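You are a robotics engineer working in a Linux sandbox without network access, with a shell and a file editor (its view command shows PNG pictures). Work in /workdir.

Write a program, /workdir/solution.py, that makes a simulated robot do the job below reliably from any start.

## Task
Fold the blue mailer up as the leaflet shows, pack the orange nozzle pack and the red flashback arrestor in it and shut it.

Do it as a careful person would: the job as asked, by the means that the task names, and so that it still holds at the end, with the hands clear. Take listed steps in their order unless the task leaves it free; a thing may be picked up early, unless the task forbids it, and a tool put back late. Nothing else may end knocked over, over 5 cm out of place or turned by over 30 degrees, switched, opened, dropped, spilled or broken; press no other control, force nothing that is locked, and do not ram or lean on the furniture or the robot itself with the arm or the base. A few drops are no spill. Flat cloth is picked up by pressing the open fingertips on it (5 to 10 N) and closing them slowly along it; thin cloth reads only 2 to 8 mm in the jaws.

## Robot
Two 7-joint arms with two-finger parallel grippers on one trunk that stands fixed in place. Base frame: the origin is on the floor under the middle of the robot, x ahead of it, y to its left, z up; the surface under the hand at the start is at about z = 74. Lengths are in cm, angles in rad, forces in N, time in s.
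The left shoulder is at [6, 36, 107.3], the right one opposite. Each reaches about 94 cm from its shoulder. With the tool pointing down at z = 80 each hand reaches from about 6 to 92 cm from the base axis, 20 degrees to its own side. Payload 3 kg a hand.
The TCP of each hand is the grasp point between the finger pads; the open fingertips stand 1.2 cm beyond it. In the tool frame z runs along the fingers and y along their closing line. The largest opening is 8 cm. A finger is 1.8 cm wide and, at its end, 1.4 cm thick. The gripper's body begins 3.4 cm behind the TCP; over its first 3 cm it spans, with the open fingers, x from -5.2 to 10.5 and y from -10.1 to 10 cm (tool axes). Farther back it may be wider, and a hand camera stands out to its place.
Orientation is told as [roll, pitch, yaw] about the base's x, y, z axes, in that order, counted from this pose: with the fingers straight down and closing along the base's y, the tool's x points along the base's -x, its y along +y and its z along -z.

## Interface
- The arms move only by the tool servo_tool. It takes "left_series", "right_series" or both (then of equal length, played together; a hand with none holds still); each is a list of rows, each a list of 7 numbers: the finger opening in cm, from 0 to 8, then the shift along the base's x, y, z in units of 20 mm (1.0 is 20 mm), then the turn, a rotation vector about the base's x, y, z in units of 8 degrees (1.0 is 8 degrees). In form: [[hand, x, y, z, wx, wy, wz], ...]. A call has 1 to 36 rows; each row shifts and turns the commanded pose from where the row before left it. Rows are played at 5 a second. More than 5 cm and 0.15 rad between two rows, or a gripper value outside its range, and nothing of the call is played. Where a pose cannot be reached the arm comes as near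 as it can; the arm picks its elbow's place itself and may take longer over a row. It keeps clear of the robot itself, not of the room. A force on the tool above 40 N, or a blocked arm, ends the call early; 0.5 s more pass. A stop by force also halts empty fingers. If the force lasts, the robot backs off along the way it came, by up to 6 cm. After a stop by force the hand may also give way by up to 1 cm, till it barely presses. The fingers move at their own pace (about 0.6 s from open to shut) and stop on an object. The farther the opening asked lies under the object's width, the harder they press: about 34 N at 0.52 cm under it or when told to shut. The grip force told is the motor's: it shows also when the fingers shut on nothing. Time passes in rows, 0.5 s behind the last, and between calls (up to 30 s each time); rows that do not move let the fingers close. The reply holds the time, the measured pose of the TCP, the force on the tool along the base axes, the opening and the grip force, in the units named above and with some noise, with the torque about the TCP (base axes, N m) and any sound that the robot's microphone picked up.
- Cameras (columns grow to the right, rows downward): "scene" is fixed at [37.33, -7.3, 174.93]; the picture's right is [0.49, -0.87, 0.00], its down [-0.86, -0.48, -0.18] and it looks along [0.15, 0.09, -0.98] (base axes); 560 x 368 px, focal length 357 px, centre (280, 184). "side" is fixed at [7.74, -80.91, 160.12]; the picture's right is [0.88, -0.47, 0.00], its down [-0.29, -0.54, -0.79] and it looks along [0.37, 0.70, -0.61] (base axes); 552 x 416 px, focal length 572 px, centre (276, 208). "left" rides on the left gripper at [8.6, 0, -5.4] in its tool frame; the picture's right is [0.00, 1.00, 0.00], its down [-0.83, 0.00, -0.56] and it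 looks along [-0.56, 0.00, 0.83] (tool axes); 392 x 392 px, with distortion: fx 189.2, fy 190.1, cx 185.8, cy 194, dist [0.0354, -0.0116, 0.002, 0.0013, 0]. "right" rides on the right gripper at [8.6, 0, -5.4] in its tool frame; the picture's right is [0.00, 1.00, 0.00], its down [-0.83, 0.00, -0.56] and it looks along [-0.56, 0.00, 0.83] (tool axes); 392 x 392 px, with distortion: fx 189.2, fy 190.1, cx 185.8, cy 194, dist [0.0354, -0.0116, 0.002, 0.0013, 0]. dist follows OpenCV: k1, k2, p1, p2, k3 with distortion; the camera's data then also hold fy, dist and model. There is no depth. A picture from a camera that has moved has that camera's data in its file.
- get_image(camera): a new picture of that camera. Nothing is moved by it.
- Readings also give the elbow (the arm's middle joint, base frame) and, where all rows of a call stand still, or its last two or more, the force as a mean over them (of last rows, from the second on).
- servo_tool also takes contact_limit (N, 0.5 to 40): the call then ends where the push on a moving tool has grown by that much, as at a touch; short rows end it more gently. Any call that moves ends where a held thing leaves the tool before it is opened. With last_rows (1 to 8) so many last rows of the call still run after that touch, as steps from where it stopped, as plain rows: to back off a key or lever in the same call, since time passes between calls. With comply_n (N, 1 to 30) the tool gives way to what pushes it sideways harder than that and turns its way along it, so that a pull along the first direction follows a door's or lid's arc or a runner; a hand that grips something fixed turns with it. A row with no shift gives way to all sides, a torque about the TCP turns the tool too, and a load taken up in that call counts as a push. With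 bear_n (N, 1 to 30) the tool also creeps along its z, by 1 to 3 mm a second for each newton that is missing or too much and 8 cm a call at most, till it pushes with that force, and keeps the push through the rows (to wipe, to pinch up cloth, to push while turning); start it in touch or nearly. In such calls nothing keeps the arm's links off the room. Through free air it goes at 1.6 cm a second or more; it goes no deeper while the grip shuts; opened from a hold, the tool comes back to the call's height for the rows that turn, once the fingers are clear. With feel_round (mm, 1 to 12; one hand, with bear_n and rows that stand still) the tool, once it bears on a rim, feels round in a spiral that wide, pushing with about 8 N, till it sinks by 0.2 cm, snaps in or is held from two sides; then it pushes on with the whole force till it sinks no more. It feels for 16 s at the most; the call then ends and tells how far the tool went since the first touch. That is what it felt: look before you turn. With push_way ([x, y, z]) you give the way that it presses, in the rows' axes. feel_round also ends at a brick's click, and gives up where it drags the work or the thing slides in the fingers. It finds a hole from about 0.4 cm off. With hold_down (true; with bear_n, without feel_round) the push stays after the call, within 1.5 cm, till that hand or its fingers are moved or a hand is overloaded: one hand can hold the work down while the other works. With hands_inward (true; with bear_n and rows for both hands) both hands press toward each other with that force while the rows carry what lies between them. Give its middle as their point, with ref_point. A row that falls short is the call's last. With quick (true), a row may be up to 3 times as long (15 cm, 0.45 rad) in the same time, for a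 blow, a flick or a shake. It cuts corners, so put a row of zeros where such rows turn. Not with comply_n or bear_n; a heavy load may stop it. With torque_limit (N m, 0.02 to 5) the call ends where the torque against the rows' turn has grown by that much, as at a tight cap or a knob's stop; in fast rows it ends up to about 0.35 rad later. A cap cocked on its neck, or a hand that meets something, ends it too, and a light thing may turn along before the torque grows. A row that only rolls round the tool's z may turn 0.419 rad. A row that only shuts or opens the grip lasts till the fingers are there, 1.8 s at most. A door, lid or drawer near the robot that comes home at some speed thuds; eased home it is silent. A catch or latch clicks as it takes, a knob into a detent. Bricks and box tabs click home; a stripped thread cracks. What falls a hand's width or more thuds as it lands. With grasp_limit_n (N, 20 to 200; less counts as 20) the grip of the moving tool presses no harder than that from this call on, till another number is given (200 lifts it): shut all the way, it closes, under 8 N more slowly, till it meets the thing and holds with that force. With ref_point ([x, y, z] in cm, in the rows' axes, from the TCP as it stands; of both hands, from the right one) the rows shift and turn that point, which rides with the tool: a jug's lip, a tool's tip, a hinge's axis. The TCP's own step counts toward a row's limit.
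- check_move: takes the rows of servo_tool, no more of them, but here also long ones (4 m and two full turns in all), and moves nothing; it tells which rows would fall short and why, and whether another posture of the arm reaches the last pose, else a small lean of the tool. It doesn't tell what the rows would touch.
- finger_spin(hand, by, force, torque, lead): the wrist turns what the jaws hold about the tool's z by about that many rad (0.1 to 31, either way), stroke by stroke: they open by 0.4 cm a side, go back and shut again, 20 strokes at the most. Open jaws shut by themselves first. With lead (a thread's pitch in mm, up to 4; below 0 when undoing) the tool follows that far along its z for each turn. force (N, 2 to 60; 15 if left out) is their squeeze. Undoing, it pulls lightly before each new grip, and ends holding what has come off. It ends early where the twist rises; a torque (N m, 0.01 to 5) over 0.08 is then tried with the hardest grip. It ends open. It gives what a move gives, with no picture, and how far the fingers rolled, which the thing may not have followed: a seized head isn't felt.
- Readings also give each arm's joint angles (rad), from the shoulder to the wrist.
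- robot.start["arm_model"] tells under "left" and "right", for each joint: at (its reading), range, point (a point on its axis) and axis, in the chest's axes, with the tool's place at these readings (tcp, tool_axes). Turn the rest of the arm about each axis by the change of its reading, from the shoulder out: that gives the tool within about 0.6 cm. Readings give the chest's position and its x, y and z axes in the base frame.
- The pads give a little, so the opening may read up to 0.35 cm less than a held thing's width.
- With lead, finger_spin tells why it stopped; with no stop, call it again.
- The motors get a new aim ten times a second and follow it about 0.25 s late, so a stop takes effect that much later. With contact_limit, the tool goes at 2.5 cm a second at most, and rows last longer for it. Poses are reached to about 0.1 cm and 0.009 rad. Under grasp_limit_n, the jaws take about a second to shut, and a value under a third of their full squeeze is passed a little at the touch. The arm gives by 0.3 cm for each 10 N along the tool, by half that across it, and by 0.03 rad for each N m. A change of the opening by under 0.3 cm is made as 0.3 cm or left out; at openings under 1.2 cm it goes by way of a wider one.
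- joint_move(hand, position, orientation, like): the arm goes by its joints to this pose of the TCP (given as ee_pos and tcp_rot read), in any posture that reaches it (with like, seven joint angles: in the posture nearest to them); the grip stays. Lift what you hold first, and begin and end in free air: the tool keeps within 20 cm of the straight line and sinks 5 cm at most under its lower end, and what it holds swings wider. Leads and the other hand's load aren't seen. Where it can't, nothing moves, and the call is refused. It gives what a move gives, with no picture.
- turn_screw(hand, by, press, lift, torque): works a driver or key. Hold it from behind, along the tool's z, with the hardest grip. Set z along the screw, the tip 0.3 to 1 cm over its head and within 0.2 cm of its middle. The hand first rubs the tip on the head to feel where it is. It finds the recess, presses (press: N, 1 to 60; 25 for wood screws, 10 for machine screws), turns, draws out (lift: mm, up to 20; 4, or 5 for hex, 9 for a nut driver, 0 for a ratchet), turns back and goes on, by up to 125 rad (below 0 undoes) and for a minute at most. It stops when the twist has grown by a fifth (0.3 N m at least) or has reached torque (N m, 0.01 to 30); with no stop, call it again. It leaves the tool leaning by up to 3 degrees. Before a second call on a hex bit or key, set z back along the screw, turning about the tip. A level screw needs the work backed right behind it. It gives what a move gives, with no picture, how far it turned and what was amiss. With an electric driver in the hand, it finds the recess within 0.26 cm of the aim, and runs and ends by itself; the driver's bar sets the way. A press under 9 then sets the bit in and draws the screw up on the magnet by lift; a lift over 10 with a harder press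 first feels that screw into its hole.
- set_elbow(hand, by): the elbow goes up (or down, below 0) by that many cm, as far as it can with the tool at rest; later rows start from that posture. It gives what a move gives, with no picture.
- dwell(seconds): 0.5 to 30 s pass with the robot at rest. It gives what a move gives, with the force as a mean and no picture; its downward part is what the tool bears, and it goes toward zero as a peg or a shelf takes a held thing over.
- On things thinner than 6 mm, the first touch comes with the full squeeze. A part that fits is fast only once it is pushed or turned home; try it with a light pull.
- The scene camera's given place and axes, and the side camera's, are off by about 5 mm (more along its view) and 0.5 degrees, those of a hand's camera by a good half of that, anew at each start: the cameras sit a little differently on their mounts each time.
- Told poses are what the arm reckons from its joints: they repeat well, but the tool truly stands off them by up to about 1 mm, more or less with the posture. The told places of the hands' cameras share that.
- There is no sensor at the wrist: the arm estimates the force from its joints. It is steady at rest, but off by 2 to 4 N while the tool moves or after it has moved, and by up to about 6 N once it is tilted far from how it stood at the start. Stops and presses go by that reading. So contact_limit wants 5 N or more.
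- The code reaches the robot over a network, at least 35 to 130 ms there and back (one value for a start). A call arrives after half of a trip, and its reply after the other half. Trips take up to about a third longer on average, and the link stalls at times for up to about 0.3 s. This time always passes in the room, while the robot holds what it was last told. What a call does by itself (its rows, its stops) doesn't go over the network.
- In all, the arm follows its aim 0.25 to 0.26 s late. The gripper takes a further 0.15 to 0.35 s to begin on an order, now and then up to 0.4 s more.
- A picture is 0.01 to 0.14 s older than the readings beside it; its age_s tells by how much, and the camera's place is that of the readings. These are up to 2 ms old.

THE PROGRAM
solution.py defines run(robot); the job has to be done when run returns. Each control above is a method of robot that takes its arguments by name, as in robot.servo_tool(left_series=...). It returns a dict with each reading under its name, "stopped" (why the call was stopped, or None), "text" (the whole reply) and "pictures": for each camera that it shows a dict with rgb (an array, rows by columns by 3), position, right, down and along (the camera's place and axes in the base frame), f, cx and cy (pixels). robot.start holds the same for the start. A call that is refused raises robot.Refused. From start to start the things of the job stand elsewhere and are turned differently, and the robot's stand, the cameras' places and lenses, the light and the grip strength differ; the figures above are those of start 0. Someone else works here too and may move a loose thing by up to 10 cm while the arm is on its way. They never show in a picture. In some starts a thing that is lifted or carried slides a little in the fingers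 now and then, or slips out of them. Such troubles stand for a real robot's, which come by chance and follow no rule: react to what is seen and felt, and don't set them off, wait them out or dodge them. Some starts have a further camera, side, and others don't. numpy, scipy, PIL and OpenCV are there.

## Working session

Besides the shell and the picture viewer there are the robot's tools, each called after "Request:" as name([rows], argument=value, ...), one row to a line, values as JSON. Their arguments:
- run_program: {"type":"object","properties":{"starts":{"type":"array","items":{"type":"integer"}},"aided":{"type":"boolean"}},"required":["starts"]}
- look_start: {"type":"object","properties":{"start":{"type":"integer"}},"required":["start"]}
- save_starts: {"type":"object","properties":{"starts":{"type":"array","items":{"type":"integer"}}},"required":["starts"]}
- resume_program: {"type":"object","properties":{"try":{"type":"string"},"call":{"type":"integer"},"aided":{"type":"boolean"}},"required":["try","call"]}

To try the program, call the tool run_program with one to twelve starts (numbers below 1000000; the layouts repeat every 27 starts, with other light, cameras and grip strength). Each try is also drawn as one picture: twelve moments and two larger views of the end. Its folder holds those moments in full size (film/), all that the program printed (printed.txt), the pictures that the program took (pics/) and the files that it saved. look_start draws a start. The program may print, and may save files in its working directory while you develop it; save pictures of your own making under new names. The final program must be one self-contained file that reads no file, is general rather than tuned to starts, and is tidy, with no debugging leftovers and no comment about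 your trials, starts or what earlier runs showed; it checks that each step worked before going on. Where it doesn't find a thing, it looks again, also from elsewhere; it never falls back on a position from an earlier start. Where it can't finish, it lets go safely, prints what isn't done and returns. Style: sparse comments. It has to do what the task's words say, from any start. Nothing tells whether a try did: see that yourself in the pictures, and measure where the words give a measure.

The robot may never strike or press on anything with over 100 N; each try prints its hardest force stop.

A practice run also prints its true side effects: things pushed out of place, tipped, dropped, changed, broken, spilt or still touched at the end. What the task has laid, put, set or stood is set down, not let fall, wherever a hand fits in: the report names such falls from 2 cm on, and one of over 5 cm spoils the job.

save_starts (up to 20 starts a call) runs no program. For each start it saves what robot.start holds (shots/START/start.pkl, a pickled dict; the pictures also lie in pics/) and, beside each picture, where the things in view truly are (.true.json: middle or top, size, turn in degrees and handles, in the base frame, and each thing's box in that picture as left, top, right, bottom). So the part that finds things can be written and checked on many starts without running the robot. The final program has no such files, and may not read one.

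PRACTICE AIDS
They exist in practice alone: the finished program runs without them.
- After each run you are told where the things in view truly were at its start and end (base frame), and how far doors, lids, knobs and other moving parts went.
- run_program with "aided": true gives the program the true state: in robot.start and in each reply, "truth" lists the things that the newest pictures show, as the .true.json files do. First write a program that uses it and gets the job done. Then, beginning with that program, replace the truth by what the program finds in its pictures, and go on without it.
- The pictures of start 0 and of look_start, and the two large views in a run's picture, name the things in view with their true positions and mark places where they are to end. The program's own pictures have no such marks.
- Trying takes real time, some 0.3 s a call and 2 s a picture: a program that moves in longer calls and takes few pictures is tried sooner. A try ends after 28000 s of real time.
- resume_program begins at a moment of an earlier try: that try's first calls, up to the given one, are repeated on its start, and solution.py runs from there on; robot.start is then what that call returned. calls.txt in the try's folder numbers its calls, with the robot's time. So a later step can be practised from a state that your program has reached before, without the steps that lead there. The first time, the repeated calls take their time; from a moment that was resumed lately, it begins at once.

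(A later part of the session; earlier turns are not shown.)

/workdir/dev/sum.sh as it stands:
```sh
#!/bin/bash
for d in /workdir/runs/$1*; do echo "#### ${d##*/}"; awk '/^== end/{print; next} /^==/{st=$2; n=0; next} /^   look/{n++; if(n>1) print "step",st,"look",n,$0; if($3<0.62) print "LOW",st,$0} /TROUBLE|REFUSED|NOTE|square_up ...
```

Request:
run_program(starts=[140,142,144,145,147,148,150,151], aided=true)

```text
start 140: the program ran to its end; ended at 954 s after 441 calls; force stops 1, the hardest at 40 N; side effects: none; picture: runs/060_start140/film.png
truly, at the start (base frame, cm): blue mailer middle [52.5, 3.0, 74.1], turned -90.0 degrees; orange nozzle pack middle [58.6, 35.6, 74.9], turned -95.0 degrees; blue mailer inside top [52.9, 3.0, 74.3], turned -90.0 degrees; red flashback arrestor middle [62.5, -33.0, 75.0], turned 137.0 degrees; blue mailer right inner wall middle [52.5, -16.9, 74.1], turned to 0.0 degrees (shut 90.0, open 0.0); blue mailer right back ear middle [61.7, -9.2, 74.1], turned to 0.0 degrees (shut 90.0, open 0.0); blue mailer left wall top middle [52.5, 19.5, 74.1], turned to 0.0 degrees (shut 90.0, open 0.0); blue mailer left inner wall middle [52.5, 22.9, 74.1], turned to 0.0 degrees (shut 90.0, open 0.0); blue mailer right wall top middle [52.5, -13.5, 74.1], turned to 0.0 degrees (shut 90.0, open 0.0); blue mailer left outer wall middle [52.5, 16.0, 74.1], turned to 0.0 degrees (shut 90.0, open 0.0); blue mailer right lid wing middle [71.0, -8.0, 74.1], turned to 0.0 degrees (shut 90.0, open 0.0); blue mailer right outer wall middle [52.5, -10.0, 74.1], turned to 0.0 degrees (shut 90.0, open 0.0); blue mailer left front ear middle [43.3, 15.3, 74.1], turned to -0.0 degrees (shut 90.0, open 0.0); blue mailer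 left back ear middle [61.7, 15.3, 74.1], turned to 0.0 degrees (shut 90.0, open 0.0); blue mailer front wall middle [43.2, 3.0, 74.1], turned to 0.0 degrees (shut 90.0, open 0.0); blue mailer back wall middle [61.8, 3.0, 74.1], turned to -0.0 degrees (shut 90.0, open 0.0)
truly, at the end (base frame, cm): blue mailer middle [52.3, 3.2, 74.1], turned -89.0 degrees; orange nozzle pack middle [58.6, 35.6, 74.9], turned -95.0 degrees; blue mailer inside top [52.7, 3.2, 74.3], turned -89.0 degrees; red flashback arrestor middle [62.5, -33.0, 75.0], turned 137.0 degrees; blue mailer left lid wing middle [61.8, 14.5, 85.3], turned to -0.7 degrees (shut 90.0, open 0.0); blue mailer right lid wing middle [62.4, -7.6, 85.4], turned to -0.0 degrees (shut 90.0, open 0.0); blue mailer left wall top middle [52.1, 12.7, 80.5], turned to 88.5 degrees (shut 90.0, open 0.0); blue mailer right wall top middle [52.5, -6.3, 80.5], turned to 88.6 degrees (shut 90.0, open 0.0); blue mailer tuck flap middle [67.2, 3.6, 92.3], turned to -0.0 degrees (shut 90.0, open 0.0); blue mailer left front ear middle [48.7, 12.6, 77.2], turned to 89.5 degrees (shut 90.0, open 0.0); blue mailer right front ear middle [49.1, -6.4, 77.2], turned to 89.7 degrees (shut 90.0, open 0.0); blue mailer left outer wall middle [52.1, 13.0, 77.3], turned to 89.6 degrees (shut 90.0, open 0.0); blue mailer right outer wall middle [52.5, -6.7, 77.3], turned to 89.6 degrees (shut 90.0, open 0.0); blue mailer left inner wall middle [52.1, 12.3, 77.4], turned to 90.8 degrees (shut 90.0, open 0.0); blue mailer right inner wall middle [52.5, -5.9, 77.4], turned to 90.7 degrees (shut 90.0, open 0.0); blue mailer left back ear middle [55.5, 12.8, 77.2], turned to 89.5 degrees (shut 90.0, open 0.0)
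truly, parts that move: blue mailer right inner wall turns from 90 (shut) to 0 (open) degrees: 0 at the start, 0 to 106.9 on the way, 90.7 at the end; blue mailer right back ear turns from 90 (shut) to 0 (open) degrees: 0 at the start, -78.9 to 164.4 on the way, 89.8 at the end; blue mailer left wall top turns from 90 (shut) to 0 (open) degrees: 0 at the start, -0.4 to 98.7 on the way, 88.5 at the end; blue mailer left inner wall turns from 90 (shut) to 0 (open) degrees: 0 at the start, 0 to 110.6 on the way, 90.8 at the end; blue mailer right wall top turns from 90 (shut) to 0 (open) degrees: 0 at the start, -0.5 to 99.3 on the way, 88.6 at the end; blue mailer left outer wall turns from 90 (shut) to 0 (open) degrees: 0 at the start, 0 to 90.7 on the way, 89.6 at the end; blue mailer right lid wing turns from 90 (shut) to 0 (open) degrees: 0 at the start, 0 to 0 on the way, -0 at the end; blue mailer right outer wall turns from 90 (shut) to 0 (open) degrees: 0 at the start, 0 to 90.5 on the way, 89.6 at the end
Stopped: could not fold and lock the right side. Not done: fold and lock the right side; pack the nozzle pack; pack the flashback arrestor; fold the wings and the tuck flap; lower the lid; shut the lid.

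start 142: the program ran to its end; ended at 810 s after 346 calls; force stops 1, the hardest at 41 N; side effects: none; picture: runs/060_start142/film.png
truly, at the start (base frame, cm): blue mailer middle [57.5, 8.0, 74.1], turned -90.0 degrees; orange nozzle pack middle [63.2, 45.4, 74.9], turned -151.0 degrees; blue mailer inside top [57.9, 8.0, 74.3], turned -90.0 degrees; red flashback arrestor middle [65.4, -21.4, 75.0], turned 17.0 degrees; blue mailer right inner wall middle [57.5, -11.9, 74.1], turned to 0.0 degrees (shut 90.0, open 0.0); blue mailer right wall top middle [57.5, -8.5, 74.1], turned to 0.0 degrees (shut 90.0, open 0.0); blue mailer right outer wall middle [57.5, -5.0, 74.1], turned to 0.0 degrees (shut 90.0, open 0.0); blue mailer right front ear middle [48.3, -4.2, 74.1], turned to -0.0 degrees (shut 90.0, open 0.0); blue mailer left front ear middle [48.3, 20.3, 74.1], turned to -0.0 degrees (shut 90.0, open 0.0); blue mailer left inner wall middle [57.5, 27.9, 74.1], turned to 0.0 degrees (shut 90.0, open 0.0); blue mailer left wall top middle [57.5, 24.5, 74.1], turned to 0.0 degrees (shut 90.0, open 0.0); blue mailer right back ear middle [66.7, -4.2, 74.1], turned to 0.0 degrees (shut 90.0, open 0.0); blue mailer left outer wall middle [57.5, 21.0, 74.1], turned to 0.0 degrees (shut 90.0, open 0.0); blue mailer front wall middle [48.2, 8.0, 74.1], turned to 0.0 degrees (shut 90.0, open 0.0); blue mailer left back ear middle [66.7, 20.3, 74.1], turned to 0.0 degrees (shut 90.0, open 0.0); blue mailer right lid wing middle [76.0, -3.0, 74.1], turned to 0.0 degrees (shut 90.0, open 0.0)
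truly, at the end (base frame, cm): blue mailer middle [56.7, 8.5, 74.1], turned -92.0 degrees; orange nozzle pack middle [56.7, 11.9, 75.2], turned -178.0 degrees; blue mailer inside top [57.1, 8.4, 74.3], turned -92.0 degrees; red flashback arrestor middle [57.0, 4.6, 75.3], turned -2.0 degrees; blue mailer right wall top middle [56.4, -1.1, 80.5], turned to 84.7 degrees (shut 90.0, open 0.0); blue mailer left wall top middle [57.0, 18.0, 80.5], turned to 83.9 degrees (shut 90.0, open 0.0); blue mailer right front ear middle [52.9, -0.9, 77.2], turned to 89.5 degrees (shut 90.0, open 0.0); blue mailer left front ear middle [53.6, 18.1, 77.2], turned to 89.5 degrees (shut 90.0, open 0.0); blue mailer right lid wing middle [56.4, 0.3, 78.1], turned to 103.1 degrees (shut 90.0, open 0.0); blue mailer right outer wall middle [56.4, -1.4, 77.3], turned to 89.6 degrees (shut 90.0, open 0.0); blue mailer right inner wall middle [56.4, -0.7, 77.4], turned to 94.6 degrees (shut 90.0, open 0.0); blue mailer left lid wing middle [57.0, 16.6, 78.1], turned to 103.2 degrees (shut 90.0, open 0.0); blue mailer left outer wall middle [57.1, 18.3, 77.3], turned to 89.6 degrees (shut 90.0, open 0.0); blue mailer left inner wall middle [57.0, 17.6, 77.4], turned to 95.4 degrees (shut 90.0, open 0.0); blue mailer right back ear middle [59.7, -1.2, 77.1], turned to 89.6 degrees (shut 90.0, open 0.0); blue mailer left back ear middle [60.4, 17.8, 77.1], turned to 89.6 degrees (shut 90.0, open 0.0)
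truly, parts that move: blue mailer right inner wall turns from 90 (shut) to 0 (open) degrees: 0 at the start, 0 to 118.5 on the way, 94.6 at the end; blue mailer right wall top turns from 90 (shut) to 0 (open) degrees: 0 at the start, -0.3 to 99.3 on the way, 84.7 at the end; blue mailer right outer wall turns from 90 (shut) to 0 (open) degrees: 0 at the start, 0 to 90.5 on the way, 89.6 at the end; blue mailer right front ear turns from 90 (shut) to 0 (open) degrees: -0 at the start, -10.9 to 164.9 on the way, 89.5 at the end; blue mailer left front ear turns from 90 (shut) to 0 (open) degrees: -0 at the start, -10.9 to 166.7 on the way, 89.5 at the end; blue mailer left inner wall turns from 90 (shut) to 0 (open) degrees: 0 at the start, 0 to 113 on the way, 95.4 at the end; blue mailer left wall top turns from 90 (shut) to 0 (open) degrees: 0 at the start, -0.4 to 85.2 on the way, 83.9 at the end; blue mailer right back ear turns from 90 (shut) to 0 (open) degrees: 0 at the start, -67.7 to 164.4 on the way, 89.6 at the end

start 144: the program ran to its end; ended at 758 s after 325 calls; force stops 2, the hardest at 41 N; side effects: none; picture: runs/060_start144/film.png
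truly, at the start (base frame, cm): blue mailer middle [52.5, -2.0, 74.1], turned -90.0 degrees; orange nozzle pack middle [57.6, 35.9, 74.9], turned 31.0 degrees; blue mailer inside top [52.9, -2.0, 74.3], turned -90.0 degrees; red flashback arrestor middle [61.8, -31.5, 75.0], turned -169.0 degrees; blue mailer left inner wall middle [52.5, 17.9, 74.1], turned to 0.0 degrees (shut 90.0, open 0.0); blue mailer left wall top middle [52.5, 14.5, 74.1], turned to 0.0 degrees (shut 90.0, open 0.0); blue mailer left outer wall middle [52.5, 11.0, 74.1], turned to 0.0 degrees (shut 90.0, open 0.0); blue mailer left back ear middle [61.7, 10.2, 74.1], turned to 0.0 degrees (shut 90.0, open 0.0); blue mailer left front ear middle [43.3, 10.2, 74.1], turned to -0.0 degrees (shut 90.0, open 0.0); blue mailer left lid wing middle [71.0, 9.0, 74.1], turned to 0.0 degrees (shut 90.0, open 0.0); blue mailer right inner wall middle [52.5, -21.9, 74.1], turned to 0.0 degrees (shut 90.0, open 0.0); blue mailer right wall top middle [52.5, -18.5, 74.1], turned to 0.0 degrees (shut 90.0, open 0.0); blue mailer back wall middle [61.8, -2.0, 74.1], turned to -0.0 degrees (shut 90.0, open 0.0); blue mailer right outer wall middle [52.5, -15.0, 74.1], turned to 0.0 degrees (shut 90.0, open 0.0); blue mailer right back ear middle [61.7, -14.2, 74.1], turned to 0.0 degrees (shut 90.0, open 0.0); blue mailer front wall middle [43.2, -2.0, 74.1], turned to 0.0 degrees (shut 90.0, open 0.0)
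truly, at the end (base frame, cm): blue mailer middle [53.2, -1.8, 74.1], turned -87.0 degrees; orange nozzle pack middle [53.5, 2.1, 75.2], turned 4.0 degrees; blue mailer inside top [53.6, -1.8, 74.3], turned -87.0 degrees; red flashback arrestor middle [52.7, -5.6, 75.3], turned -177.0 degrees; blue mailer left wall top middle [52.8, 7.7, 80.5], turned to 84.3 degrees (shut 90.0, open 0.0); blue mailer right wall top middle [53.7, -11.3, 80.5], turned to 88.1 degrees (shut 90.0, open 0.0); blue mailer right front ear middle [50.3, -11.5, 77.2], turned to 89.5 degrees (shut 90.0, open 0.0); blue mailer left front ear middle [49.3, 7.5, 77.2], turned to 89.5 degrees (shut 90.0, open 0.0); blue mailer left outer wall middle [52.7, 8.0, 77.3], turned to 89.6 degrees (shut 90.0, open 0.0); blue mailer left lid wing middle [52.8, 6.3, 78.0], turned to 103.2 degrees (shut 90.0, open 0.0); blue mailer left inner wall middle [52.8, 7.3, 77.4], turned to 95.0 degrees (shut 90.0, open 0.0); blue mailer right lid wing middle [53.7, -10.0, 78.0], turned to 103.0 degrees (shut 90.0, open 0.0); blue mailer right outer wall middle [53.7, -11.7, 77.3], turned to 89.6 degrees (shut 90.0, open 0.0); blue mailer right inner wall middle [53.7, -11.0, 77.4], turned to 91.2 degrees (shut 90.0, open 0.0); blue mailer left back ear middle [56.1, 7.8, 77.1], turned to 89.6 degrees (shut 90.0, open 0.0); blue mailer right back ear middle [57.1, -11.2, 77.1], turned to 89.6 degrees (shut 90.0, open 0.0)
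truly, parts that move: blue mailer left inner wall turns from 90 (shut) to 0 (open) degrees: 0 at the start, 0 to 108.8 on the way, 95 at the end; blue mailer left wall top turns from 90 (shut) to 0 (open) degrees: 0 at the start, -0.4 to 85.1 on the way, 84.3 at the end; blue mailer left outer wall turns from 90 (shut) to 0 (open) degrees: 0 at the start, 0 to 90.6 on the way, 89.6 at the end; blue mailer left back ear turns from 90 (shut) to 0 (open) degrees: 0 at the start, -68.9 to 164.2 on the way, 89.6 at the end; blue mailer left front ear turns from 90 (shut) to 0 (open) degrees: -0 at the start, -13.3 to 165.4 on the way, 89.5 at the end; blue mailer left lid wing turns from 90 (shut) to 0 (open) degrees: 0 at the start, -0.8 to 172 on the way, 103.2 at the end; blue mailer right inner wall turns from 90 (shut) to 0 (open) degrees: 0 at the start, 0 to 106.3 on the way, 91.2 at the end; blue mailer right wall top turns from 90 (shut) to 0 (open) degrees: 0 at the start, -0.4 to 99.2 on the way, 88.1 at the end

start 145: the program ran to its end; ended at 711 s after 304 calls; force stops 1, the hardest at 40 N; side effects: none; picture: runs/060_start145/film.png
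truly, at the start (base frame, cm): blue mailer middle [52.5, -2.0, 74.1], turned -90.0 degrees; orange nozzle pack middle [61.9, 35.4, 74.9], turned 32.0 degrees; blue mailer inside top [52.9, -2.0, 74.3], turned -90.0 degrees; red flashback arrestor middle [58.1, -40.1, 75.0], turned -107.0 degrees; blue mailer left inner wall middle [52.5, 17.9, 74.1], turned to 0.0 degrees (shut 90.0, open 0.0); blue mailer left wall top middle [52.5, 14.5, 74.1], turned to 0.0 degrees (shut 90.0, open 0.0); blue mailer left outer wall middle [52.5, 11.0, 74.1], turned to 0.0 degrees (shut 90.0, open 0.0); blue mailer left back ear middle [61.7, 10.2, 74.1], turned to 0.0 degrees (shut 90.0, open 0.0); blue mailer right wall top middle [52.5, -18.5, 74.1], turned to 0.0 degrees (shut 90.0, open 0.0); blue mailer right outer wall middle [52.5, -15.0, 74.1], turned to 0.0 degrees (shut 90.0, open 0.0); blue mailer right inner wall middle [52.5, -21.9, 74.1], turned to 0.0 degrees (shut 90.0, open 0.0); blue mailer right front ear middle [43.3, -14.2, 74.1], turned to -0.0 degrees (shut 90.0, open 0.0); blue mailer right back ear middle [61.7, -14.2, 74.1], turned to 0.0 degrees (shut 90.0, open 0.0); blue mailer left front ear middle [43.3, 10.2, 74.1], turned to -0.0 degrees (shut 90.0, open 0.0); blue mailer left lid wing middle [71.0, 9.0, 74.1], turned to 0.0 degrees (shut 90.0, open 0.0); blue mailer front wall middle [43.2, -2.0, 74.1], turned to 0.0 degrees (shut 90.0, open 0.0)
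truly, at the end (base frame, cm): blue mailer middle [54.3, -1.9, 74.1], turned -86.0 degrees; orange nozzle pack middle [54.4, 1.9, 75.2], turned 6.0 degrees; blue mailer inside top [54.7, -1.9, 74.3], turned -86.0 degrees; red flashback arrestor middle [54.0, -5.7, 75.3], turned -178.0 degrees; blue mailer left wall top middle [53.6, 7.6, 80.5], turned to 85.6 degrees (shut 90.0, open 0.0); blue mailer right wall top middle [55.0, -11.4, 80.5], turned to 88.7 degrees (shut 90.0, open 0.0); blue mailer right front ear middle [51.5, -11.7, 77.2], turned to 89.5 degrees (shut 90.0, open 0.0); blue mailer left front ear middle [50.2, 7.3, 77.2], turned to 89.5 degrees (shut 90.0, open 0.0); blue mailer left lid wing middle [53.7, 6.2, 78.1], turned to 103.2 degrees (shut 90.0, open 0.0); blue mailer left outer wall middle [53.6, 7.9, 77.3], turned to 89.6 degrees (shut 90.0, open 0.0); blue mailer right lid wing middle [54.9, -10.1, 78.1], turned to 103.0 degrees (shut 90.0, open 0.0); blue mailer right outer wall middle [55.0, -11.8, 77.3], turned to 89.6 degrees (shut 90.0, open 0.0); blue mailer left inner wall middle [53.7, 7.2, 77.4], turned to 93.7 degrees (shut 90.0, open 0.0); blue mailer right inner wall middle [54.9, -11.1, 77.4], turned to 90.6 degrees (shut 90.0, open 0.0); blue mailer left back ear middle [57.0, 7.8, 77.1], turned to 89.6 degrees (shut 90.0, open 0.0); blue mailer right back ear middle [58.3, -11.2, 77.1], turned to 89.6 degrees (shut 90.0, open 0.0)
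truly, parts that move: blue mailer left inner wall turns from 90 (shut) to 0 (open) degrees: 0 at the start, 0 to 109.6 on the way, 93.7 at the end; blue mailer left wall top turns from 90 (shut) to 0 (open) degrees: 0 at the start, -0.4 to 98.6 on the way, 85.6 at the end; blue mailer left outer wall turns from 90 (shut) to 0 (open) degrees: 0 at the start, 0 to 90.6 on the way, 89.6 at the end; blue mailer left back ear turns from 90 (shut) to 0 (open) degrees: 0 at the start, -78.9 to 165.3 on the way, 89.6 at the end; blue mailer right wall top turns from 90 (shut) to 0 (open) degrees: 0 at the start, -0.5 to 99.1 on the way, 88.7 at the end; blue mailer right outer wall turns from 90 (shut) to 0 (open) degrees: 0 at the start, 0 to 90.6 on the way, 89.6 at the end; blue mailer right inner wall turns from 90 (shut) to 0 (open) degrees: 0 at the start, 0 to 99.4 on the way, 90.6 at the end; blue mailer right front ear turns from 90 (shut) to 0 (open) degrees: -0 at the start, -14.4 to 165.1 on the way, 89.5 at the end

start 147: the program ran to its end; ended at 751 s after 314 calls; force stops 2, the hardest at 42 N; side effects: none; picture: runs/060_start147/film.png
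truly, at the start (base frame, cm): blue mailer middle [53.3, 8.0, 74.1], turned -90.0 degrees; orange nozzle pack middle [60.6, 40.2, 74.9], turned 165.0 degrees; blue mailer inside top [53.7, 8.0, 74.3], turned -90.0 degrees; red flashback arrestor middle [63.0, -29.8, 75.0], turned -168.0 degrees; blue mailer left front ear middle [44.0, 20.2, 74.1], turned to -0.0 degrees (shut 90.0, open 0.0); blue mailer left wall top middle [53.2, 24.5, 74.1], turned to 0.0 degrees (shut 90.0, open 0.0); blue mailer right inner wall middle [53.4, -11.9, 74.1], turned to 0.0 degrees (shut 90.0, open 0.0); blue mailer left inner wall middle [53.2, 28.0, 74.1], turned to 0.0 degrees (shut 90.0, open 0.0); blue mailer left outer wall middle [53.2, 21.0, 74.1], turned to 0.0 degrees (shut 90.0, open 0.0); blue mailer right wall top middle [53.4, -8.4, 74.1], turned to 0.0 degrees (shut 90.0, open 0.0); blue mailer right outer wall middle [53.4, -5.0, 74.1], turned to 0.0 degrees (shut 90.0, open 0.0); blue mailer right front ear middle [44.2, -4.3, 74.1], turned to -0.0 degrees (shut 90.0, open 0.0); blue mailer front wall middle [44.0, 8.0, 74.1], turned to 0.0 degrees (shut 90.0, open 0.0); blue mailer left back ear middle [62.4, 20.3, 74.1], turned to 0.0 degrees (shut 90.0, open 0.0); blue mailer right back ear middle [62.5, -4.1, 74.1], turned to 0.0 degrees (shut 90.0, open 0.0); blue mailer back wall middle [62.6, 8.1, 74.1], turned to -0.0 degrees (shut 90.0, open 0.0)
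truly, at the end (base frame, cm): blue mailer middle [54.3, 8.4, 74.1], turned -89.0 degrees; orange nozzle pack middle [54.6, 12.1, 75.2], turned -178.0 degrees; blue mailer inside top [54.7, 8.4, 74.3], turned -89.0 degrees; red flashback arrestor middle [54.0, 4.4, 75.3], turned -180.0 degrees; blue mailer left wall top middle [54.1, 17.9, 80.5], turned to 83.9 degrees (shut 90.0, open 0.0); blue mailer right wall top middle [54.5, -1.1, 80.5], turned to 87.8 degrees (shut 90.0, open 0.0); blue mailer right front ear middle [51.1, -1.2, 77.2], turned to 89.5 degrees (shut 90.0, open 0.0); blue mailer left front ear middle [50.7, 17.8, 77.2], turned to 89.5 degrees (shut 90.0, open 0.0); blue mailer left outer wall middle [54.1, 18.2, 77.3], turned to 89.6 degrees (shut 90.0, open 0.0); blue mailer left lid wing middle [54.2, 16.6, 78.0], turned to 103.2 degrees (shut 90.0, open 0.0); blue mailer right outer wall middle [54.5, -1.5, 77.3], turned to 89.6 degrees (shut 90.0, open 0.0); blue mailer right lid wing middle [54.5, 0.2, 78.0], turned to 103.0 degrees (shut 90.0, open 0.0); blue mailer left inner wall middle [54.1, 17.5, 77.4], turned to 95.4 degrees (shut 90.0, open 0.0); blue mailer right inner wall middle [54.5, -0.7, 77.4], turned to 91.6 degrees (shut 90.0, open 0.0); blue mailer left back ear middle [57.5, 18.0, 77.1], turned to 89.6 degrees (shut 90.0, open 0.0); blue mailer right back ear middle [57.9, -1.0, 77.1], turned to 89.5 degrees (shut 90.0, open 0.0)
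truly, parts that move: blue mailer left front ear turns from 90 (shut) to 0 (open) degrees: -0 at the start, -11.9 to 165.2 on the way, 89.5 at the end; blue mailer left wall top turns from 90 (shut) to 0 (open) degrees: 0 at the start, -0.4 to 84.8 on the way, 83.9 at the end; blue mailer right inner wall turns from 90 (shut) to 0 (open) degrees: 0 at the start, 0 to 101.4 on the way, 91.6 at the end; blue mailer left inner wall turns from 90 (shut) to 0 (open) degrees: 0 at the start, 0 to 102.3 on the way, 95.4 at the end; blue mailer left outer wall turns from 90 (shut) to 0 (open) degrees: 0 at the start, 0 to 90.7 on the way, 89.6 at the end; blue mailer right wall top turns from 90 (shut) to 0 (open) degrees: 0 at the start, -0.4 to 99.3 on the way, 87.8 at the end; blue mailer right outer wall turns from 90 (shut) to 0 (open) degrees: 0 at the start, 0 to 90.5 on the way, 89.6 at the end; blue mailer right front ear turns from 90 (shut) to 0 (open) degrees: -0 at the start, -11.9 to 166 on the way, 89.5 at the end

start 148: the program ran to its end; ended at 678 s after 290 calls; force stops 1, the hardest at 40 N; side effects: none; picture: runs/060_start148/film.png
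truly, at the start (base frame, cm): blue mailer middle [52.5, 8.0, 74.1], turned -90.0 degrees; orange nozzle pack middle [58.2, 45.4, 74.9], turned -33.0 degrees; blue mailer inside top [52.9, 8.0, 74.3], turned -90.0 degrees; red flashback arrestor middle [62.9, -29.1, 75.0], turned -24.0 degrees; blue mailer right inner wall middle [52.5, -11.9, 74.1], turned to 0.0 degrees (shut 90.0, open 0.0); blue mailer right wall top middle [52.5, -8.5, 74.1], turned to 0.0 degrees (shut 90.0, open 0.0); blue mailer right outer wall middle [52.5, -5.0, 74.1], turned to 0.0 degrees (shut 90.0, open 0.0); blue mailer left inner wall middle [52.5, 27.9, 74.1], turned to 0.0 degrees (shut 90.0, open 0.0); blue mailer left wall top middle [52.5, 24.5, 74.1], turned to 0.0 degrees (shut 90.0, open 0.0); blue mailer right back ear middle [61.7, -4.2, 74.1], turned to 0.0 degrees (shut 90.0, open 0.0); blue mailer left outer wall middle [52.5, 21.0, 74.1], turned to 0.0 degrees (shut 90.0, open 0.0); blue mailer right front ear middle [43.3, -4.2, 74.1], turned to -0.0 degrees (shut 90.0, open 0.0); blue mailer left back ear middle [61.7, 20.3, 74.1], turned to 0.0 degrees (shut 90.0, open 0.0); blue mailer left front ear middle [43.3, 20.3, 74.1], turned to -0.0 degrees (shut 90.0, open 0.0); blue mailer left lid wing middle [71.0, 19.1, 74.1], turned to 0.0 degrees (shut 90.0, open 0.0); blue mailer right lid wing middle [71.0, -3.0, 74.1], turned to 0.0 degrees (shut 90.0, open 0.0)
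truly, at the end (base frame, cm): blue mailer middle [53.5, 8.2, 74.1], turned -89.0 degrees; orange nozzle pack middle [53.8, 12.1, 75.2], turned 1.0 degrees; blue mailer inside top [53.9, 8.2, 74.3], turned -89.0 degrees; red flashback arrestor middle [54.3, 4.2, 75.3], turned 0.0 degrees; blue mailer left wall top middle [53.3, 17.7, 80.5], turned to 89.1 degrees (shut 90.0, open 0.0); blue mailer right wall top middle [53.7, -1.3, 80.5], turned to 88.5 degrees (shut 90.0, open 0.0); blue mailer right front ear middle [50.3, -1.4, 77.2], turned to 89.5 degrees (shut 90.0, open 0.0); blue mailer left front ear middle [49.9, 17.6, 77.2], turned to 89.5 degrees (shut 90.0, open 0.0); blue mailer left outer wall middle [53.3, 18.0, 77.3], turned to 89.6 degrees (shut 90.0, open 0.0); blue mailer right outer wall middle [53.7, -1.7, 77.3], turned to 89.6 degrees (shut 90.0, open 0.0); blue mailer left lid wing middle [53.4, 16.3, 78.0], turned to 103.2 degrees (shut 90.0, open 0.0); blue mailer right lid wing middle [53.7, 0.0, 78.0], turned to 103.0 degrees (shut 90.0, open 0.0); blue mailer left inner wall middle [53.3, 17.3, 77.4], turned to 90.2 degrees (shut 90.0, open 0.0); blue mailer right inner wall middle [53.7, -1.0, 77.4], turned to 90.8 degrees (shut 90.0, open 0.0); blue mailer left back ear middle [56.7, 17.8, 77.1], turned to 89.6 degrees (shut 90.0, open 0.0); blue mailer right back ear middle [57.1, -1.3, 77.1], turned to 89.6 degrees (shut 90.0, open 0.0)
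truly, parts that move: blue mailer right inner wall turns from 90 (shut) to 0 (open) degrees: 0 at the start, 0 to 111.4 on the way, 90.8 at the end; blue mailer right wall top turns from 90 (shut) to 0 (open) degrees: 0 at the start, -0.4 to 99.3 on the way, 88.5 at the end; blue mailer right outer wall turns from 90 (shut) to 0 (open) degrees: 0 at the start, 0 to 90.5 on the way, 89.6 at the end; blue mailer left inner wall turns from 90 (shut) to 0 (open) degrees: 0 at the start, 0 to 110.6 on the way, 90.2 at the end; blue mailer left wall top turns from 90 (shut) to 0 (open) degrees: 0 at the start, -0.5 to 98.5 on the way, 89.1 at the end; blue mailer right back ear turns from 90 (shut) to 0 (open) degrees: 0 at the start, -78.9 to 164.1 on the way, 89.6 at the end; blue mailer left outer wall turns from 90 (shut) to 0 (open) degrees: 0 at the start, 0 to 90.7 on the way, 89.6 at the end; blue mailer right front ear turns from 90 (shut) to 0 (open) degrees: -0 at the start, -14.5 to 165.1 on the way, 89.5 at the end

start 150: the program ran to its end; ended at 641 s after 269 calls; force stops 0; side effects: none; picture: runs/060_start150/film.png
truly, at the start (base frame, cm): blue mailer middle [52.5, 3.0, 74.1], turned -90.0 degrees; orange nozzle pack middle [62.2, 40.4, 74.9], turned -94.0 degrees; blue mailer inside top [52.9, 3.0, 74.3], turned -90.0 degrees; red flashback arrestor middle [63.3, -30.4, 75.0], turned 146.0 degrees; blue mailer left inner wall middle [52.5, 22.9, 74.1], turned to 0.0 degrees (shut 90.0, open 0.0); blue mailer right wall top middle [52.5, -13.5, 74.1], turned to 0.0 degrees (shut 90.0, open 0.0); blue mailer right inner wall middle [52.5, -16.9, 74.1], turned to 0.0 degrees (shut 90.0, open 0.0); blue mailer left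 wall top middle [52.5, 19.5, 74.1], turned to 0.0 degrees (shut 90.0, open 0.0); blue mailer right outer wall middle [52.5, -10.0, 74.1], turned to 0.0 degrees (shut 90.0, open 0.0); blue mailer left outer wall middle [52.5, 16.0, 74.1], turned to 0.0 degrees (shut 90.0, open 0.0); blue mailer right back ear middle [61.7, -9.2, 74.1], turned to 0.0 degrees (shut 90.0, open 0.0); blue mailer right front ear middle [43.3, -9.2, 74.1], turned to -0.0 degrees (shut 90.0, open 0.0); blue mailer left back ear middle [61.7, 15.3, 74.1], turned to 0.0 degrees (shut 90.0, open 0.0); blue mailer left front ear middle [43.3, 15.3, 74.1], turned to -0.0 degrees (shut 90.0, open 0.0); blue mailer left lid wing middle [71.0, 14.1, 74.1], turned to 0.0 degrees (shut 90.0, open 0.0); blue mailer right lid wing middle [71.0, -8.0, 74.1], turned to 0.0 degrees (shut 90.0, open 0.0)
truly, at the end (base frame, cm): blue mailer middle [54.3, 2.8, 74.1], turned -89.0 degrees; orange nozzle pack middle [54.7, 6.7, 75.2], turned -178.0 degrees; blue mailer inside top [54.7, 2.8, 74.3], turned -89.0 degrees; red flashback arrestor middle [53.9, -1.2, 75.3], turned 180.0 degrees; blue mailer right wall top middle [54.5, -6.7, 80.5], turned to 87.9 degrees (shut 90.0, open 0.0); blue mailer left wall top middle [54.1, 12.3, 80.5], turned to 88.1 degrees (shut 90.0, open 0.0); blue mailer right front ear middle [51.1, -6.8, 77.2], turned to 89.5 degrees (shut 90.0, open 0.0); blue mailer left front ear middle [50.7, 12.2, 77.2], turned to 89.5 degrees (shut 90.0, open 0.0); blue mailer right lid wing middle [54.5, -5.4, 78.1], turned to 103.0 degrees (shut 90.0, open 0.0); blue mailer right outer wall middle [54.5, -7.0, 77.3], turned to 89.6 degrees (shut 90.0, open 0.0); blue mailer left lid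 wing middle [54.2, 11.0, 78.1], turned to 103.2 degrees (shut 90.0, open 0.0); blue mailer left outer wall middle [54.1, 12.7, 77.3], turned to 89.6 degrees (shut 90.0, open 0.0); blue mailer right inner wall middle [54.5, -6.3, 77.4], turned to 91.4 degrees (shut 90.0, open 0.0); blue mailer left inner wall middle [54.2, 11.9, 77.4], turned to 91.2 degrees (shut 90.0, open 0.0); blue mailer left back ear middle [57.5, 12.4, 77.1], turned to 89.5 degrees (shut 90.0, open 0.0); blue mailer right back ear middle [57.9, -6.6, 77.1], turned to 89.5 degrees (shut 90.0, open 0.0)
truly, parts that move: blue mailer left inner wall turns from 90 (shut) to 0 (open) degrees: 0 at the start, 0 to 113.1 on the way, 91.2 at the end; blue mailer right wall top turns from 90 (shut) to 0 (open) degrees: 0 at the start, -0.4 to 99.3 on the way, 87.9 at the end; blue mailer right inner wall turns from 90 (shut) to 0 (open) degrees: 0 at the start, 0 to 112.6 on the way, 91.4 at the end; blue mailer left wall top turns from 90 (shut) to 0 (open) degrees: 0 at the start, -0.5 to 99 on the way, 88.1 at the end; blue mailer right outer wall turns from 90 (shut) to 0 (open) degrees: 0 at the start, 0 to 90.5 on the way, 89.6 at the end; blue mailer left outer wall turns from 90 (shut) to 0 (open) degrees: 0 at the start, 0 to 90.7 on the way, 89.6 at the end; blue mailer right back ear turns from 90 (shut) to 0 (open) degrees: 0 at the start, -78.9 to 164.9 on the way, 89.5 at the end; blue mailer right front ear turns from 90 (shut) to 0 (open) degrees: -0 at the start, -11.3 to 165 on the way, 89.5 at the end

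start 151: the program ran to its end; ended at 799 s after 348 calls; force stops 3, the hardest at 40 N; side effects: none; picture: runs/060_start151/film.png
truly, at the start (base frame, cm): blue mailer middle [47.5, 8.0, 74.1], turned -90.0 degrees; orange nozzle pack middle [54.0, 41.2, 74.9], turned -80.0 degrees; blue mailer inside top [47.9, 8.0, 74.3], turned -90.0 degrees; red flashback arrestor middle [55.1, -21.2, 75.0], turned 40.0 degrees; blue mailer right wall top middle [47.5, -8.5, 74.1], turned to 0.0 degrees (shut 90.0, open 0.0); blue mailer right outer wall middle [47.5, -5.0, 74.1], turned to 0.0 degrees (shut 90.0, open 0.0); blue mailer right inner wall middle [47.5, -11.9, 74.1], turned to 0.0 degrees (shut 90.0, open 0.0); blue mailer right back ear middle [56.7, -4.2, 74.1], turned to 0.0 degrees (shut 90.0, open 0.0); blue mailer left inner wall middle [47.5, 27.9, 74.1], turned to 0.0 degrees (shut 90.0, open 0.0); blue mailer left wall top middle [47.5, 24.5, 74.1], turned to 0.0 degrees (shut 90.0, open 0.0); blue mailer right front ear middle [38.3, -4.2, 74.1], turned to -0.0 degrees (shut 90.0, open 0.0); blue mailer left back ear middle [56.7, 20.3, 74.1], turned to 0.0 degrees (shut 90.0, open 0.0); blue mailer left outer wall middle [47.5, 21.0, 74.1], turned to 0.0 degrees (shut 90.0, open 0.0); blue mailer right lid wing middle [66.0, -3.0, 74.1], turned to 0.0 degrees (shut 90.0, open 0.0); blue mailer back wall middle [56.8, 8.0, 74.1], turned to -0.0 degrees (shut 90.0, open 0.0); blue mailer left lid wing middle [66.0, 19.1, 74.1], turned to 0.0 degrees (shut 90.0, open 0.0)
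truly, at the end (base frame, cm): blue mailer middle [50.6, 8.5, 74.1], turned -92.0 degrees; orange nozzle pack middle [51.2, 12.2, 75.2], turned -3.0 degrees; blue mailer inside top [51.0, 8.5, 74.3], turned -92.0 degrees; red flashback arrestor middle [51.2, 4.6, 75.3], turned -2.0 degrees; blue mailer right wall top middle [50.2, -1.0, 80.5], turned to 87.0 degrees (shut 90.0, open 0.0); blue mailer left wall top middle [51.0, 18.0, 80.5], turned to 88.8 degrees (shut 90.0, open 0.0); blue mailer right front ear middle [46.8, -0.9, 77.2], turned to 89.5 degrees (shut 90.0, open 0.0); blue mailer left front ear middle [47.5, 18.2, 77.2], turned to 89.5 degrees (shut 90.0, open 0.0); blue mailer right lid wing middle [50.3, 0.4, 78.1], turned to 103.1 degrees (shut 90.0, open 0.0); blue mailer right outer wall middle [50.2, -1.3, 77.3], turned to 89.6 degrees (shut 90.0, open 0.0); blue mailer right inner wall middle [50.2, -0.6, 77.4], turned to 92.3 degrees (shut 90.0, open 0.0); blue mailer left lid wing middle [50.9, 16.7, 78.1], turned to 103.2 degrees (shut 90.0, open 0.0); blue mailer left outer wall middle [51.0, 18.4, 77.3], turned to 89.6 degrees (shut 90.0, open 0.0); blue mailer left inner wall middle [51.0, 17.6, 77.4], turned to 90.6 degrees (shut 90.0, open 0.0); blue mailer right back ear middle [53.6, -1.1, 77.1], turned to 89.6 degrees (shut 90.0, open 0.0); blue mailer left back ear middle [54.3, 17.9, 77.1], turned to 89.6 degrees (shut 90.0, open 0.0)
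truly, parts that move: blue mailer right wall top turns from 90 (shut) to 0 (open) degrees: 0 at the start, -0.5 to 99.2 on the way, 87 at the end; blue mailer right outer wall turns from 90 (shut) to 0 (open) degrees: 0 at the start, 0 to 90.6 on the way, 89.6 at the end; blue mailer right inner wall turns from 90 (shut) to 0 (open) degrees: 0 at the start, 0 to 108.4 on the way, 92.3 at the end; blue mailer right back ear turns from 90 (shut) to 0 (open) degrees: 0 at the start, -78.9 to 164.8 on the way, 89.6 at the end; blue mailer left inner wall turns from 90 (shut) to 0 (open) degrees: 0 at the start, 0 to 103.6 on the way, 90.6 at the end; blue mailer left wall top turns from 90 (shut) to 0 (open) degrees: 0 at the start, -0.5 to 98.4 on the way, 88.8 at the end; blue mailer right front ear turns from 90 (shut) to 0 (open) degrees: -0 at the start, -14.1 to 167.2 on the way, 89.5 at the end; blue mailer left back ear turns from 90 (shut) to 0 (open) degrees: 0 at the start, -78.9 to 165.1 on the way, 89.6 at the end
```

```bash
cd /workdir; dev/sum.sh 060 22
```

```text
#### 060_start140
step 0 look 2    look:586 share 0.84 n2 0.9s x+0.04 y-0.03 yaw+0.32 B10(9) Lid29(57)
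step 5 [137] side:927 NOTE stopped in row 21 (left hand): the held thing left the tool; the commanded pose is now the measured one lFe=96 lT=91 lI=38
step 6 [174] lock_side:902 NOTE stopped in row 8 (right hand): the force on the tool passed its limit at 40 N (the readings are from after the stop); the commande g0
step 6 TROUBLE lock_side:902 stopped in row 8 (right hand): the force on the tool passed its limit at 40 N (the readings are from after the stop); the commanded pose
step 6 [201] lock_side:899 NOTE stopped in row 8 (right hand): the held thing left the tool; the commanded pose is now the measured one g0.28/1.17
step 6 look 2    look:586 share 0.76 n2 2.2s x+0.04 y-0.05 yaw+0.63 Lid54(53) rBe85(90) rFe85(90) rO117(90) rT-5(88) rI6(91)
step 6 [240] square_up:685 @52.8,2.9,0.0 y0
step 6 look 3    look:586 share 0.74 n2 1.0s x+0.04 y+0.04 yaw+0.26 Lid54(53) rFe85(90) rO116(90) rT-13(88) rI15(91)
step 6 [262] lock_side:899 NOTE stopped in row 8 (right hand): the held thing left the tool; the commanded pose is now the measured one g0.28/1.16
step 6 look 4    look:586 share 0.77 n2 2.3s x+0.10 y-0.04 yaw+0.44 Lid54(53) rFe85(90) rT11(88) rI6(91)
step 6 [310] lock_side:899 NOTE stopped in row 8 (right hand): the held thing left the tool; the commanded pose is now the measured one g0.28/1.17
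step 6 look 5    look:586 share 0.79 n2 1.7s x+0.02 y+0.01 yaw+0.33 Lid54(54) rBe61(90) rFe85(90) rT8(88) rI11(91)
step 6 [358] lock_side:899 NOTE stopped in row 8 (right hand): the held thing left the tool; the commanded pose is now the measured one g0.28/1.21
step 6 look 6    look:586 share 0.79 n2 2.2s x+0.07 y-0.01 yaw+0.55 Lid54(54) rBe61(90) rFe85(90) rT8(88) rI11(91)
step 6 look 7    look:586 share 0.77 n2 2.2s x+0.05 y+0.00 yaw+0.87 Lid54(54) rBe61(90) rFe85(90) rT12(89) rI6(91)
step 6 TROUBLE - could not fold and lock the right side
== end call 441 clock 954 real 1311 F=90 B=90 Lid=-36 T=-0 lFe=90 lBe=90 lO=90 lT=88 lI=91 lW=-1 rFe=90 rBe=90 rO=90 rT=89 rI=91 rW=-0
#### 060_start142
step 0 look 2    look:586 share 0.90 n2 0.9s x-0.06 y-0.02 yaw+0.61 B-0(-0) Lid11(11)
step 0 look 3    look:586 share 0.82 n2 0.7s x-0.10 y-0.02 yaw-0.07 B9(9) Lid29(59)
step 1 [69] back_wall:762 NOTE stopped in row 9 (left hand): the force on the tool changed by as much as was asked; the commanded pose now lies on the row's line B=1
step 1 [72] back_wall:764 NOTE stopped in row 4 (left hand): the force on the tool passed its limit at 41 N (the readings are from after the stop); the commanded B=1
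step 1 TROUBLE back_wall:764 stopped in row 4 (left hand): the force on the tool passed its limit at 41 N (the readings are from after the stop); the commanded pose 
step 1 look 2    look:586 share 0.96 n2 2.1s x-0.09 y+0.02 yaw+0.10 B88(87) Lid59(59) F32(32)
step 5 [178] side:927 NOTE stopped in row 21 (left hand): the held thing left the tool; the commanded pose is now the measured one lFe=97 lT=72 lI=59
step 9 [273] square_up:685 @56.5,8.2,0.0 y0 ora[0.7 3.6 1. ] y-179 t0 red[ 1.  -3.8  1.1] y0 t0
step 9 look 2    look:586 share 0.77 n2 1.8s x-0.03 y-0.02 yaw-0.19 Lid93(90) T56(60)
== end call 346 clock 810 real 940 F=90 B=91 Lid=90 T=90 lFe=90 lBe=90 lO=90 lT=84 lI=95 lW=103 rFe=90 rBe=90 rO=90 rT=85 rI=95 rW=103
#### 060_start144
step 0 [29] prime_back_wall:720 NOTE stopped in row 13 (right hand): the force on the tool passed its limit at 40 N (the readings are from after the stop); the comma
step 0 look 2    look:586 share 0.83 n2 0.7s x-0.13 y+0.03 yaw+0.70 B11(10) Lid28(55)
step 1 [65] back_wall:762 NOTE stopped in row 9 (left hand): the force on the tool changed by as much as was asked; the commanded pose now lies on the row's line B=1
step 1 [68] back_wall:764 NOTE stopped in row 4 (left hand): the force on the tool passed its limit at 41 N (the readings are from after the stop); the commanded B=1
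step 1 TROUBLE back_wall:764 stopped in row 4 (left hand): the force on the tool passed its limit at 41 N (the readings are from after the stop); the commanded pose 
step 1 look 2    look:586 share 0.94 n2 2.2s x-0.06 y+0.04 yaw+0.08 B88(88) Lid60(59) F31(32)
== end call 325 clock 758 real 861 F=90 B=91 Lid=90 T=89 lFe=90 lBe=90 lO=90 lT=84 lI=95 lW=103 rFe=90 rBe=90 rO=90 rT=88 rI=91 rW=103
#### 060_start145
step 0 [18] prime_back_wall:720 NOTE stopped in row 13 (right hand): the force on the tool passed its limit at 40 N (the readings are from after the stop); the comma
step 0 look 2    look:586 share 0.81 n2 0.7s x+0.09 y+0.09 yaw+0.48 B12(10) Lid28(54)
step 6 [176] lock_side:897 NOTE stopped in row 8 (right hand): the held thing left the tool; the commanded pose is now the measured one g0.29/2.30 rBe=93 rI=59
== end call 304 clock 710 real 828 F=90 B=91 Lid=90 T=90 lFe=90 lBe=90 lO=90 lT=86 lI=94 lW=103 rFe=90 rBe=90 rO=90 rT=89 rI=91 rW=103
#### 060_start147
step 0 [18] prime_back_wall:720 NOTE stopped in row 13 (right hand): the force on the tool passed its limit at 40 N (the readings are from after the stop); the comma
step 0 look 2    look:586 share 0.81 n2 0.9s x+0.02 y-0.04 yaw-0.53 B11(10) Lid29(57)
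step 1 [54] back_wall:762 NOTE stopped in row 8 (left hand): the force on the tool changed by as much as was asked; the commanded pose now lies on the row's line B=1
step 1 [57] back_wall:764 NOTE stopped in row 4 (left hand): the force on the tool passed its limit at 42 N (the readings are from after the stop); the commanded B=1
step 1 TROUBLE back_wall:764 stopped in row 4 (left hand): the force on the tool passed its limit at 42 N (the readings are from after the stop); the commanded pose 
step 1 look 2    look:586 share 0.92 n2 2.0s x+0.02 y+0.00 yaw-0.30 B89(88) Lid58(59) F32(32)
== end call 314 clock 750 real 883 F=90 B=91 Lid=90 T=89 lFe=90 lBe=90 lO=90 lT=84 lI=95 lW=103 rFe=90 rBe=90 rO=90 rT=88 rI=92 rW=103
#### 060_start148
step 0 [17] prime_back_wall:719 NOTE stopped in row 8 (right hand): the force on the tool passed its limit at 40 N (the readings are from after the stop); the comman
step 0 look 2    look:586 share 0.83 n2 0.8s x+0.10 y-0.12 yaw-0.31 B10(10) Lid28(57)
step 6 [170] lock_side:897 NOTE stopped in row 8 (right hand): the held thing left the tool; the commanded pose is now the measured one g0.29/2.14 rBe=92 rI=61
== end call 290 clock 678 real 825 F=90 B=91 Lid=91 T=89 lFe=90 lBe=90 lO=90 lT=89 lI=90 lW=103 rFe=90 rBe=90 rO=90 rT=88 rI=91 rW=103
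#### 060_start150
== end call 269 clock 641 real 785 F=90 B=91 Lid=90 T=90 lFe=90 lBe=90 lO=90 lT=88 lI=91 lW=103 rFe=90 rBe=90 rO=90 rT=88 rI=91 rW=103
#### 060_start151
step 0 [29] prime_back_wall:720 NOTE stopped in row 7 (right hand): the force on the tool passed its limit at 40 N (the readings are from after the stop); the comman
step 0 [47] prime_back_wall:719 NOTE stopped in row 8 (right hand): the force on the tool passed its limit at 40 N (the readings are from after the stop); the comman
step 0 [50] prime_back_wall:720 NOTE stopped in row 13 (right hand): the force on the tool passed its limit at 40 N (the readings are from after the stop); the comma
step 0 look 2    look:586 share 0.90 n2 0.7s x+0.04 y+0.01 yaw+0.08 B-0(-0) Lid11(10)
step 0 [64] square_up:685 @49.2,8.2,-0.1 y2
step 0 look 3    look:586 share 0.88 n2 0.4s x-0.02 y+0.08 yaw+0.45 B0(-0) Lid12(11)
step 0 look 4    look:586 share 0.82 n2 0.9s x+0.04 y+0.08 yaw+0.68 B11(10) Lid28(55)
step 9 [273] square_up:685 @50.2,7.9,-0.1 y1 red[ 1.2 -3.8  1.2] y1 t0
step 9 [310] squeeze_wing:1082 NOTE stopped in row 30 (right hand): the held thing left the tool; the commanded pose is now the measured one g0.53/1.22 rW=160
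step 9 look 2    look:586 share 0.74 n2 2.1s x+0.05 y+0.04 yaw-0.14 Lid95(92) T56(60)
== end call 348 clock 799 real 880 F=89 B=91 Lid=90 T=90 lFe=90 lBe=90 lO=90 lT=89 lI=91 lW=103 rFe=90 rBe=90 rO=90 rT=87 rI=92 rW=103
```

```bash
cd /workdir; awk '/^== 6/{p=1} p' runs/060_start140/marks.txt | cut -c1-170 | head -70
```

```text
== 6 fold and lock the right side call 155 clock 378 real 440
[159] pinch_front:661 g4.50/8.00
   has_moved:594 share 0.83 n1 0.2s x-0.01 y+0.03 yaw+0.28 
[161] pinch_front:665 g2.50/8.00
[162] pinch:650 g0.28/8.00
[164] raise_side:871 @52.9,2.9,2.0 y4 t12
[166] raise_side:873 rO=28 rT=12 rI=11 @53.0,2.8,0.0 y4
[167] raise_side:874 rO=48
[168] raise_side:875 rO=90 rT=34
[169] raise_side:876 rT=40
[170] side:927 rT=99 rI=30
[171] lock_side:897 g0.28/2.16 rBe=92 rI=61
[172] lock_side:899 g0.28/1.43 rFe=90 rT=73 rI=100
[173] lock_side:900 g0.28/1.39
[174] lock_side:902 NOTE stopped in row 8 (right hand): the force on the tool passed its limit at 40 N (the readings are from after the stop); the commande g0.28/0.90 rI=
[175] lock_side:902 g0.28/0.90
TROUBLE lock_side:902 stopped in row 8 (right hand): the force on the tool passed its limit at 40 N (the readings are from after the stop); the commanded pose is now the 
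[179] retreat:696 rT=76 rI=103
   look:586 share 0.76 n2 2.4s x+0.06 y+0.01 yaw-0.07 Lid51(51) rBe85(90) rFe85(90) rT8(76) rI12(103)
[188] pinch_front:661 g4.46/8.00
   has_moved:594 share 0.71 n1 0.2s x-0.10 y-0.01 yaw-0.55 
[190] pinch_front:665 g2.46/8.00
[191] pinch:650 g0.28/8.00
[193] raise_side:871 @52.9,3.0,2.0 y4 t12
[195] raise_side:873 @52.9,2.7,0.0 y4
[199] side:927 NOTE heard: click, click rT=80 rI=99
[200] lock_side:897 g0.28/2.29
[201] lock_side:899 NOTE stopped in row 8 (right hand): the held thing left the tool; the commanded pose is now the measured one g0.28/1.17
[202] lock_side:899 g0.28/1.16
[203] lock_side:899 g0.28/1.20
[204] lock_side:900 g0.28/1.20
[205] lock_side:902 g0.28/0.92
[206] lock_side:907 g0.28/1.52
[207] lock_side:909 g0.28/1.52
[208] lock_side:910 g0.28/0.93 rT=84 rI=97
[209] lock_side:911 g0.28/1.53
[210] lock_side:912 g0.28/1.53 rT=88 rI=91
[211] lock_side:907 g0.28/1.53
[212] lock_side:909 g0.28/1.53
[213] lock_side:910 g0.28/0.93
[214] lock_side:911 g0.28/1.53
[215] lock_side:912 g0.28/1.53
[216] lock_side:907 g0.28/1.53
[217] lock_side:909 g0.28/1.53
[218] lock_side:910 g0.28/0.93
[219] lock_side:911 g0.28/1.53
[220] lock_side:912 g0.28/1.53
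[221] lock_side:907 g0.28/1.53
[222] lock_side:909 g0.28/1.53
[223] lock_side:910 g0.28/0.93
[224] lock_side:911 g0.28/1.53
[225] lock_side:912 g0.28/1.53
[226] lock_side:919 g0.28/3.03
   look:586 share 0.76 n2 2.2s x+0.04 y-0.05 yaw+0.63 Lid54(53) rBe85(90) rFe85(90) rO117(90) rT-5(88) rI6(91)
[236] pinch_front:661 g7.97/4.50
   has_moved:594 share 0.85 n1 0.2s x+0.08 y-0.09 yaw+0.75 
[238] pinch_front:665 g7.97/2.50
[239] pinch:650 g7.97/0.28
[240] square_up:685 @52.8,2.9,0.0 y0
   look:586 share 0.74 n2 1.0s x+0.04 y+0.04 yaw+0.26 Lid54(53) rFe85(90) rO116(90) rT-13(88) rI15(91)
[249] pinch_front:661 g4.47/7.96
   has_moved:594 share 0.64 n1 0.2s x-0.05 y+0.01 yaw+0.14 
[251] pinch_front:665 g2.47/7.96
[252] pinch:650 g0.28/7.96
[254] raise_side:871 @52.7,3.2,2.0 y0 t12
[256] raise_side:873 @52.7,2.9,0.0 y0
[261] lock_side:897 g0.28/2.31
[262] lock_side:899 NOTE stopped in row 8 (right hand): the held thing left the tool; the commanded pose is now the measured one g0.28/1.16
[263] lock_side:899 g0.28/1.16
[264] lock_side:899 g0.28/1.20 rI=94
```

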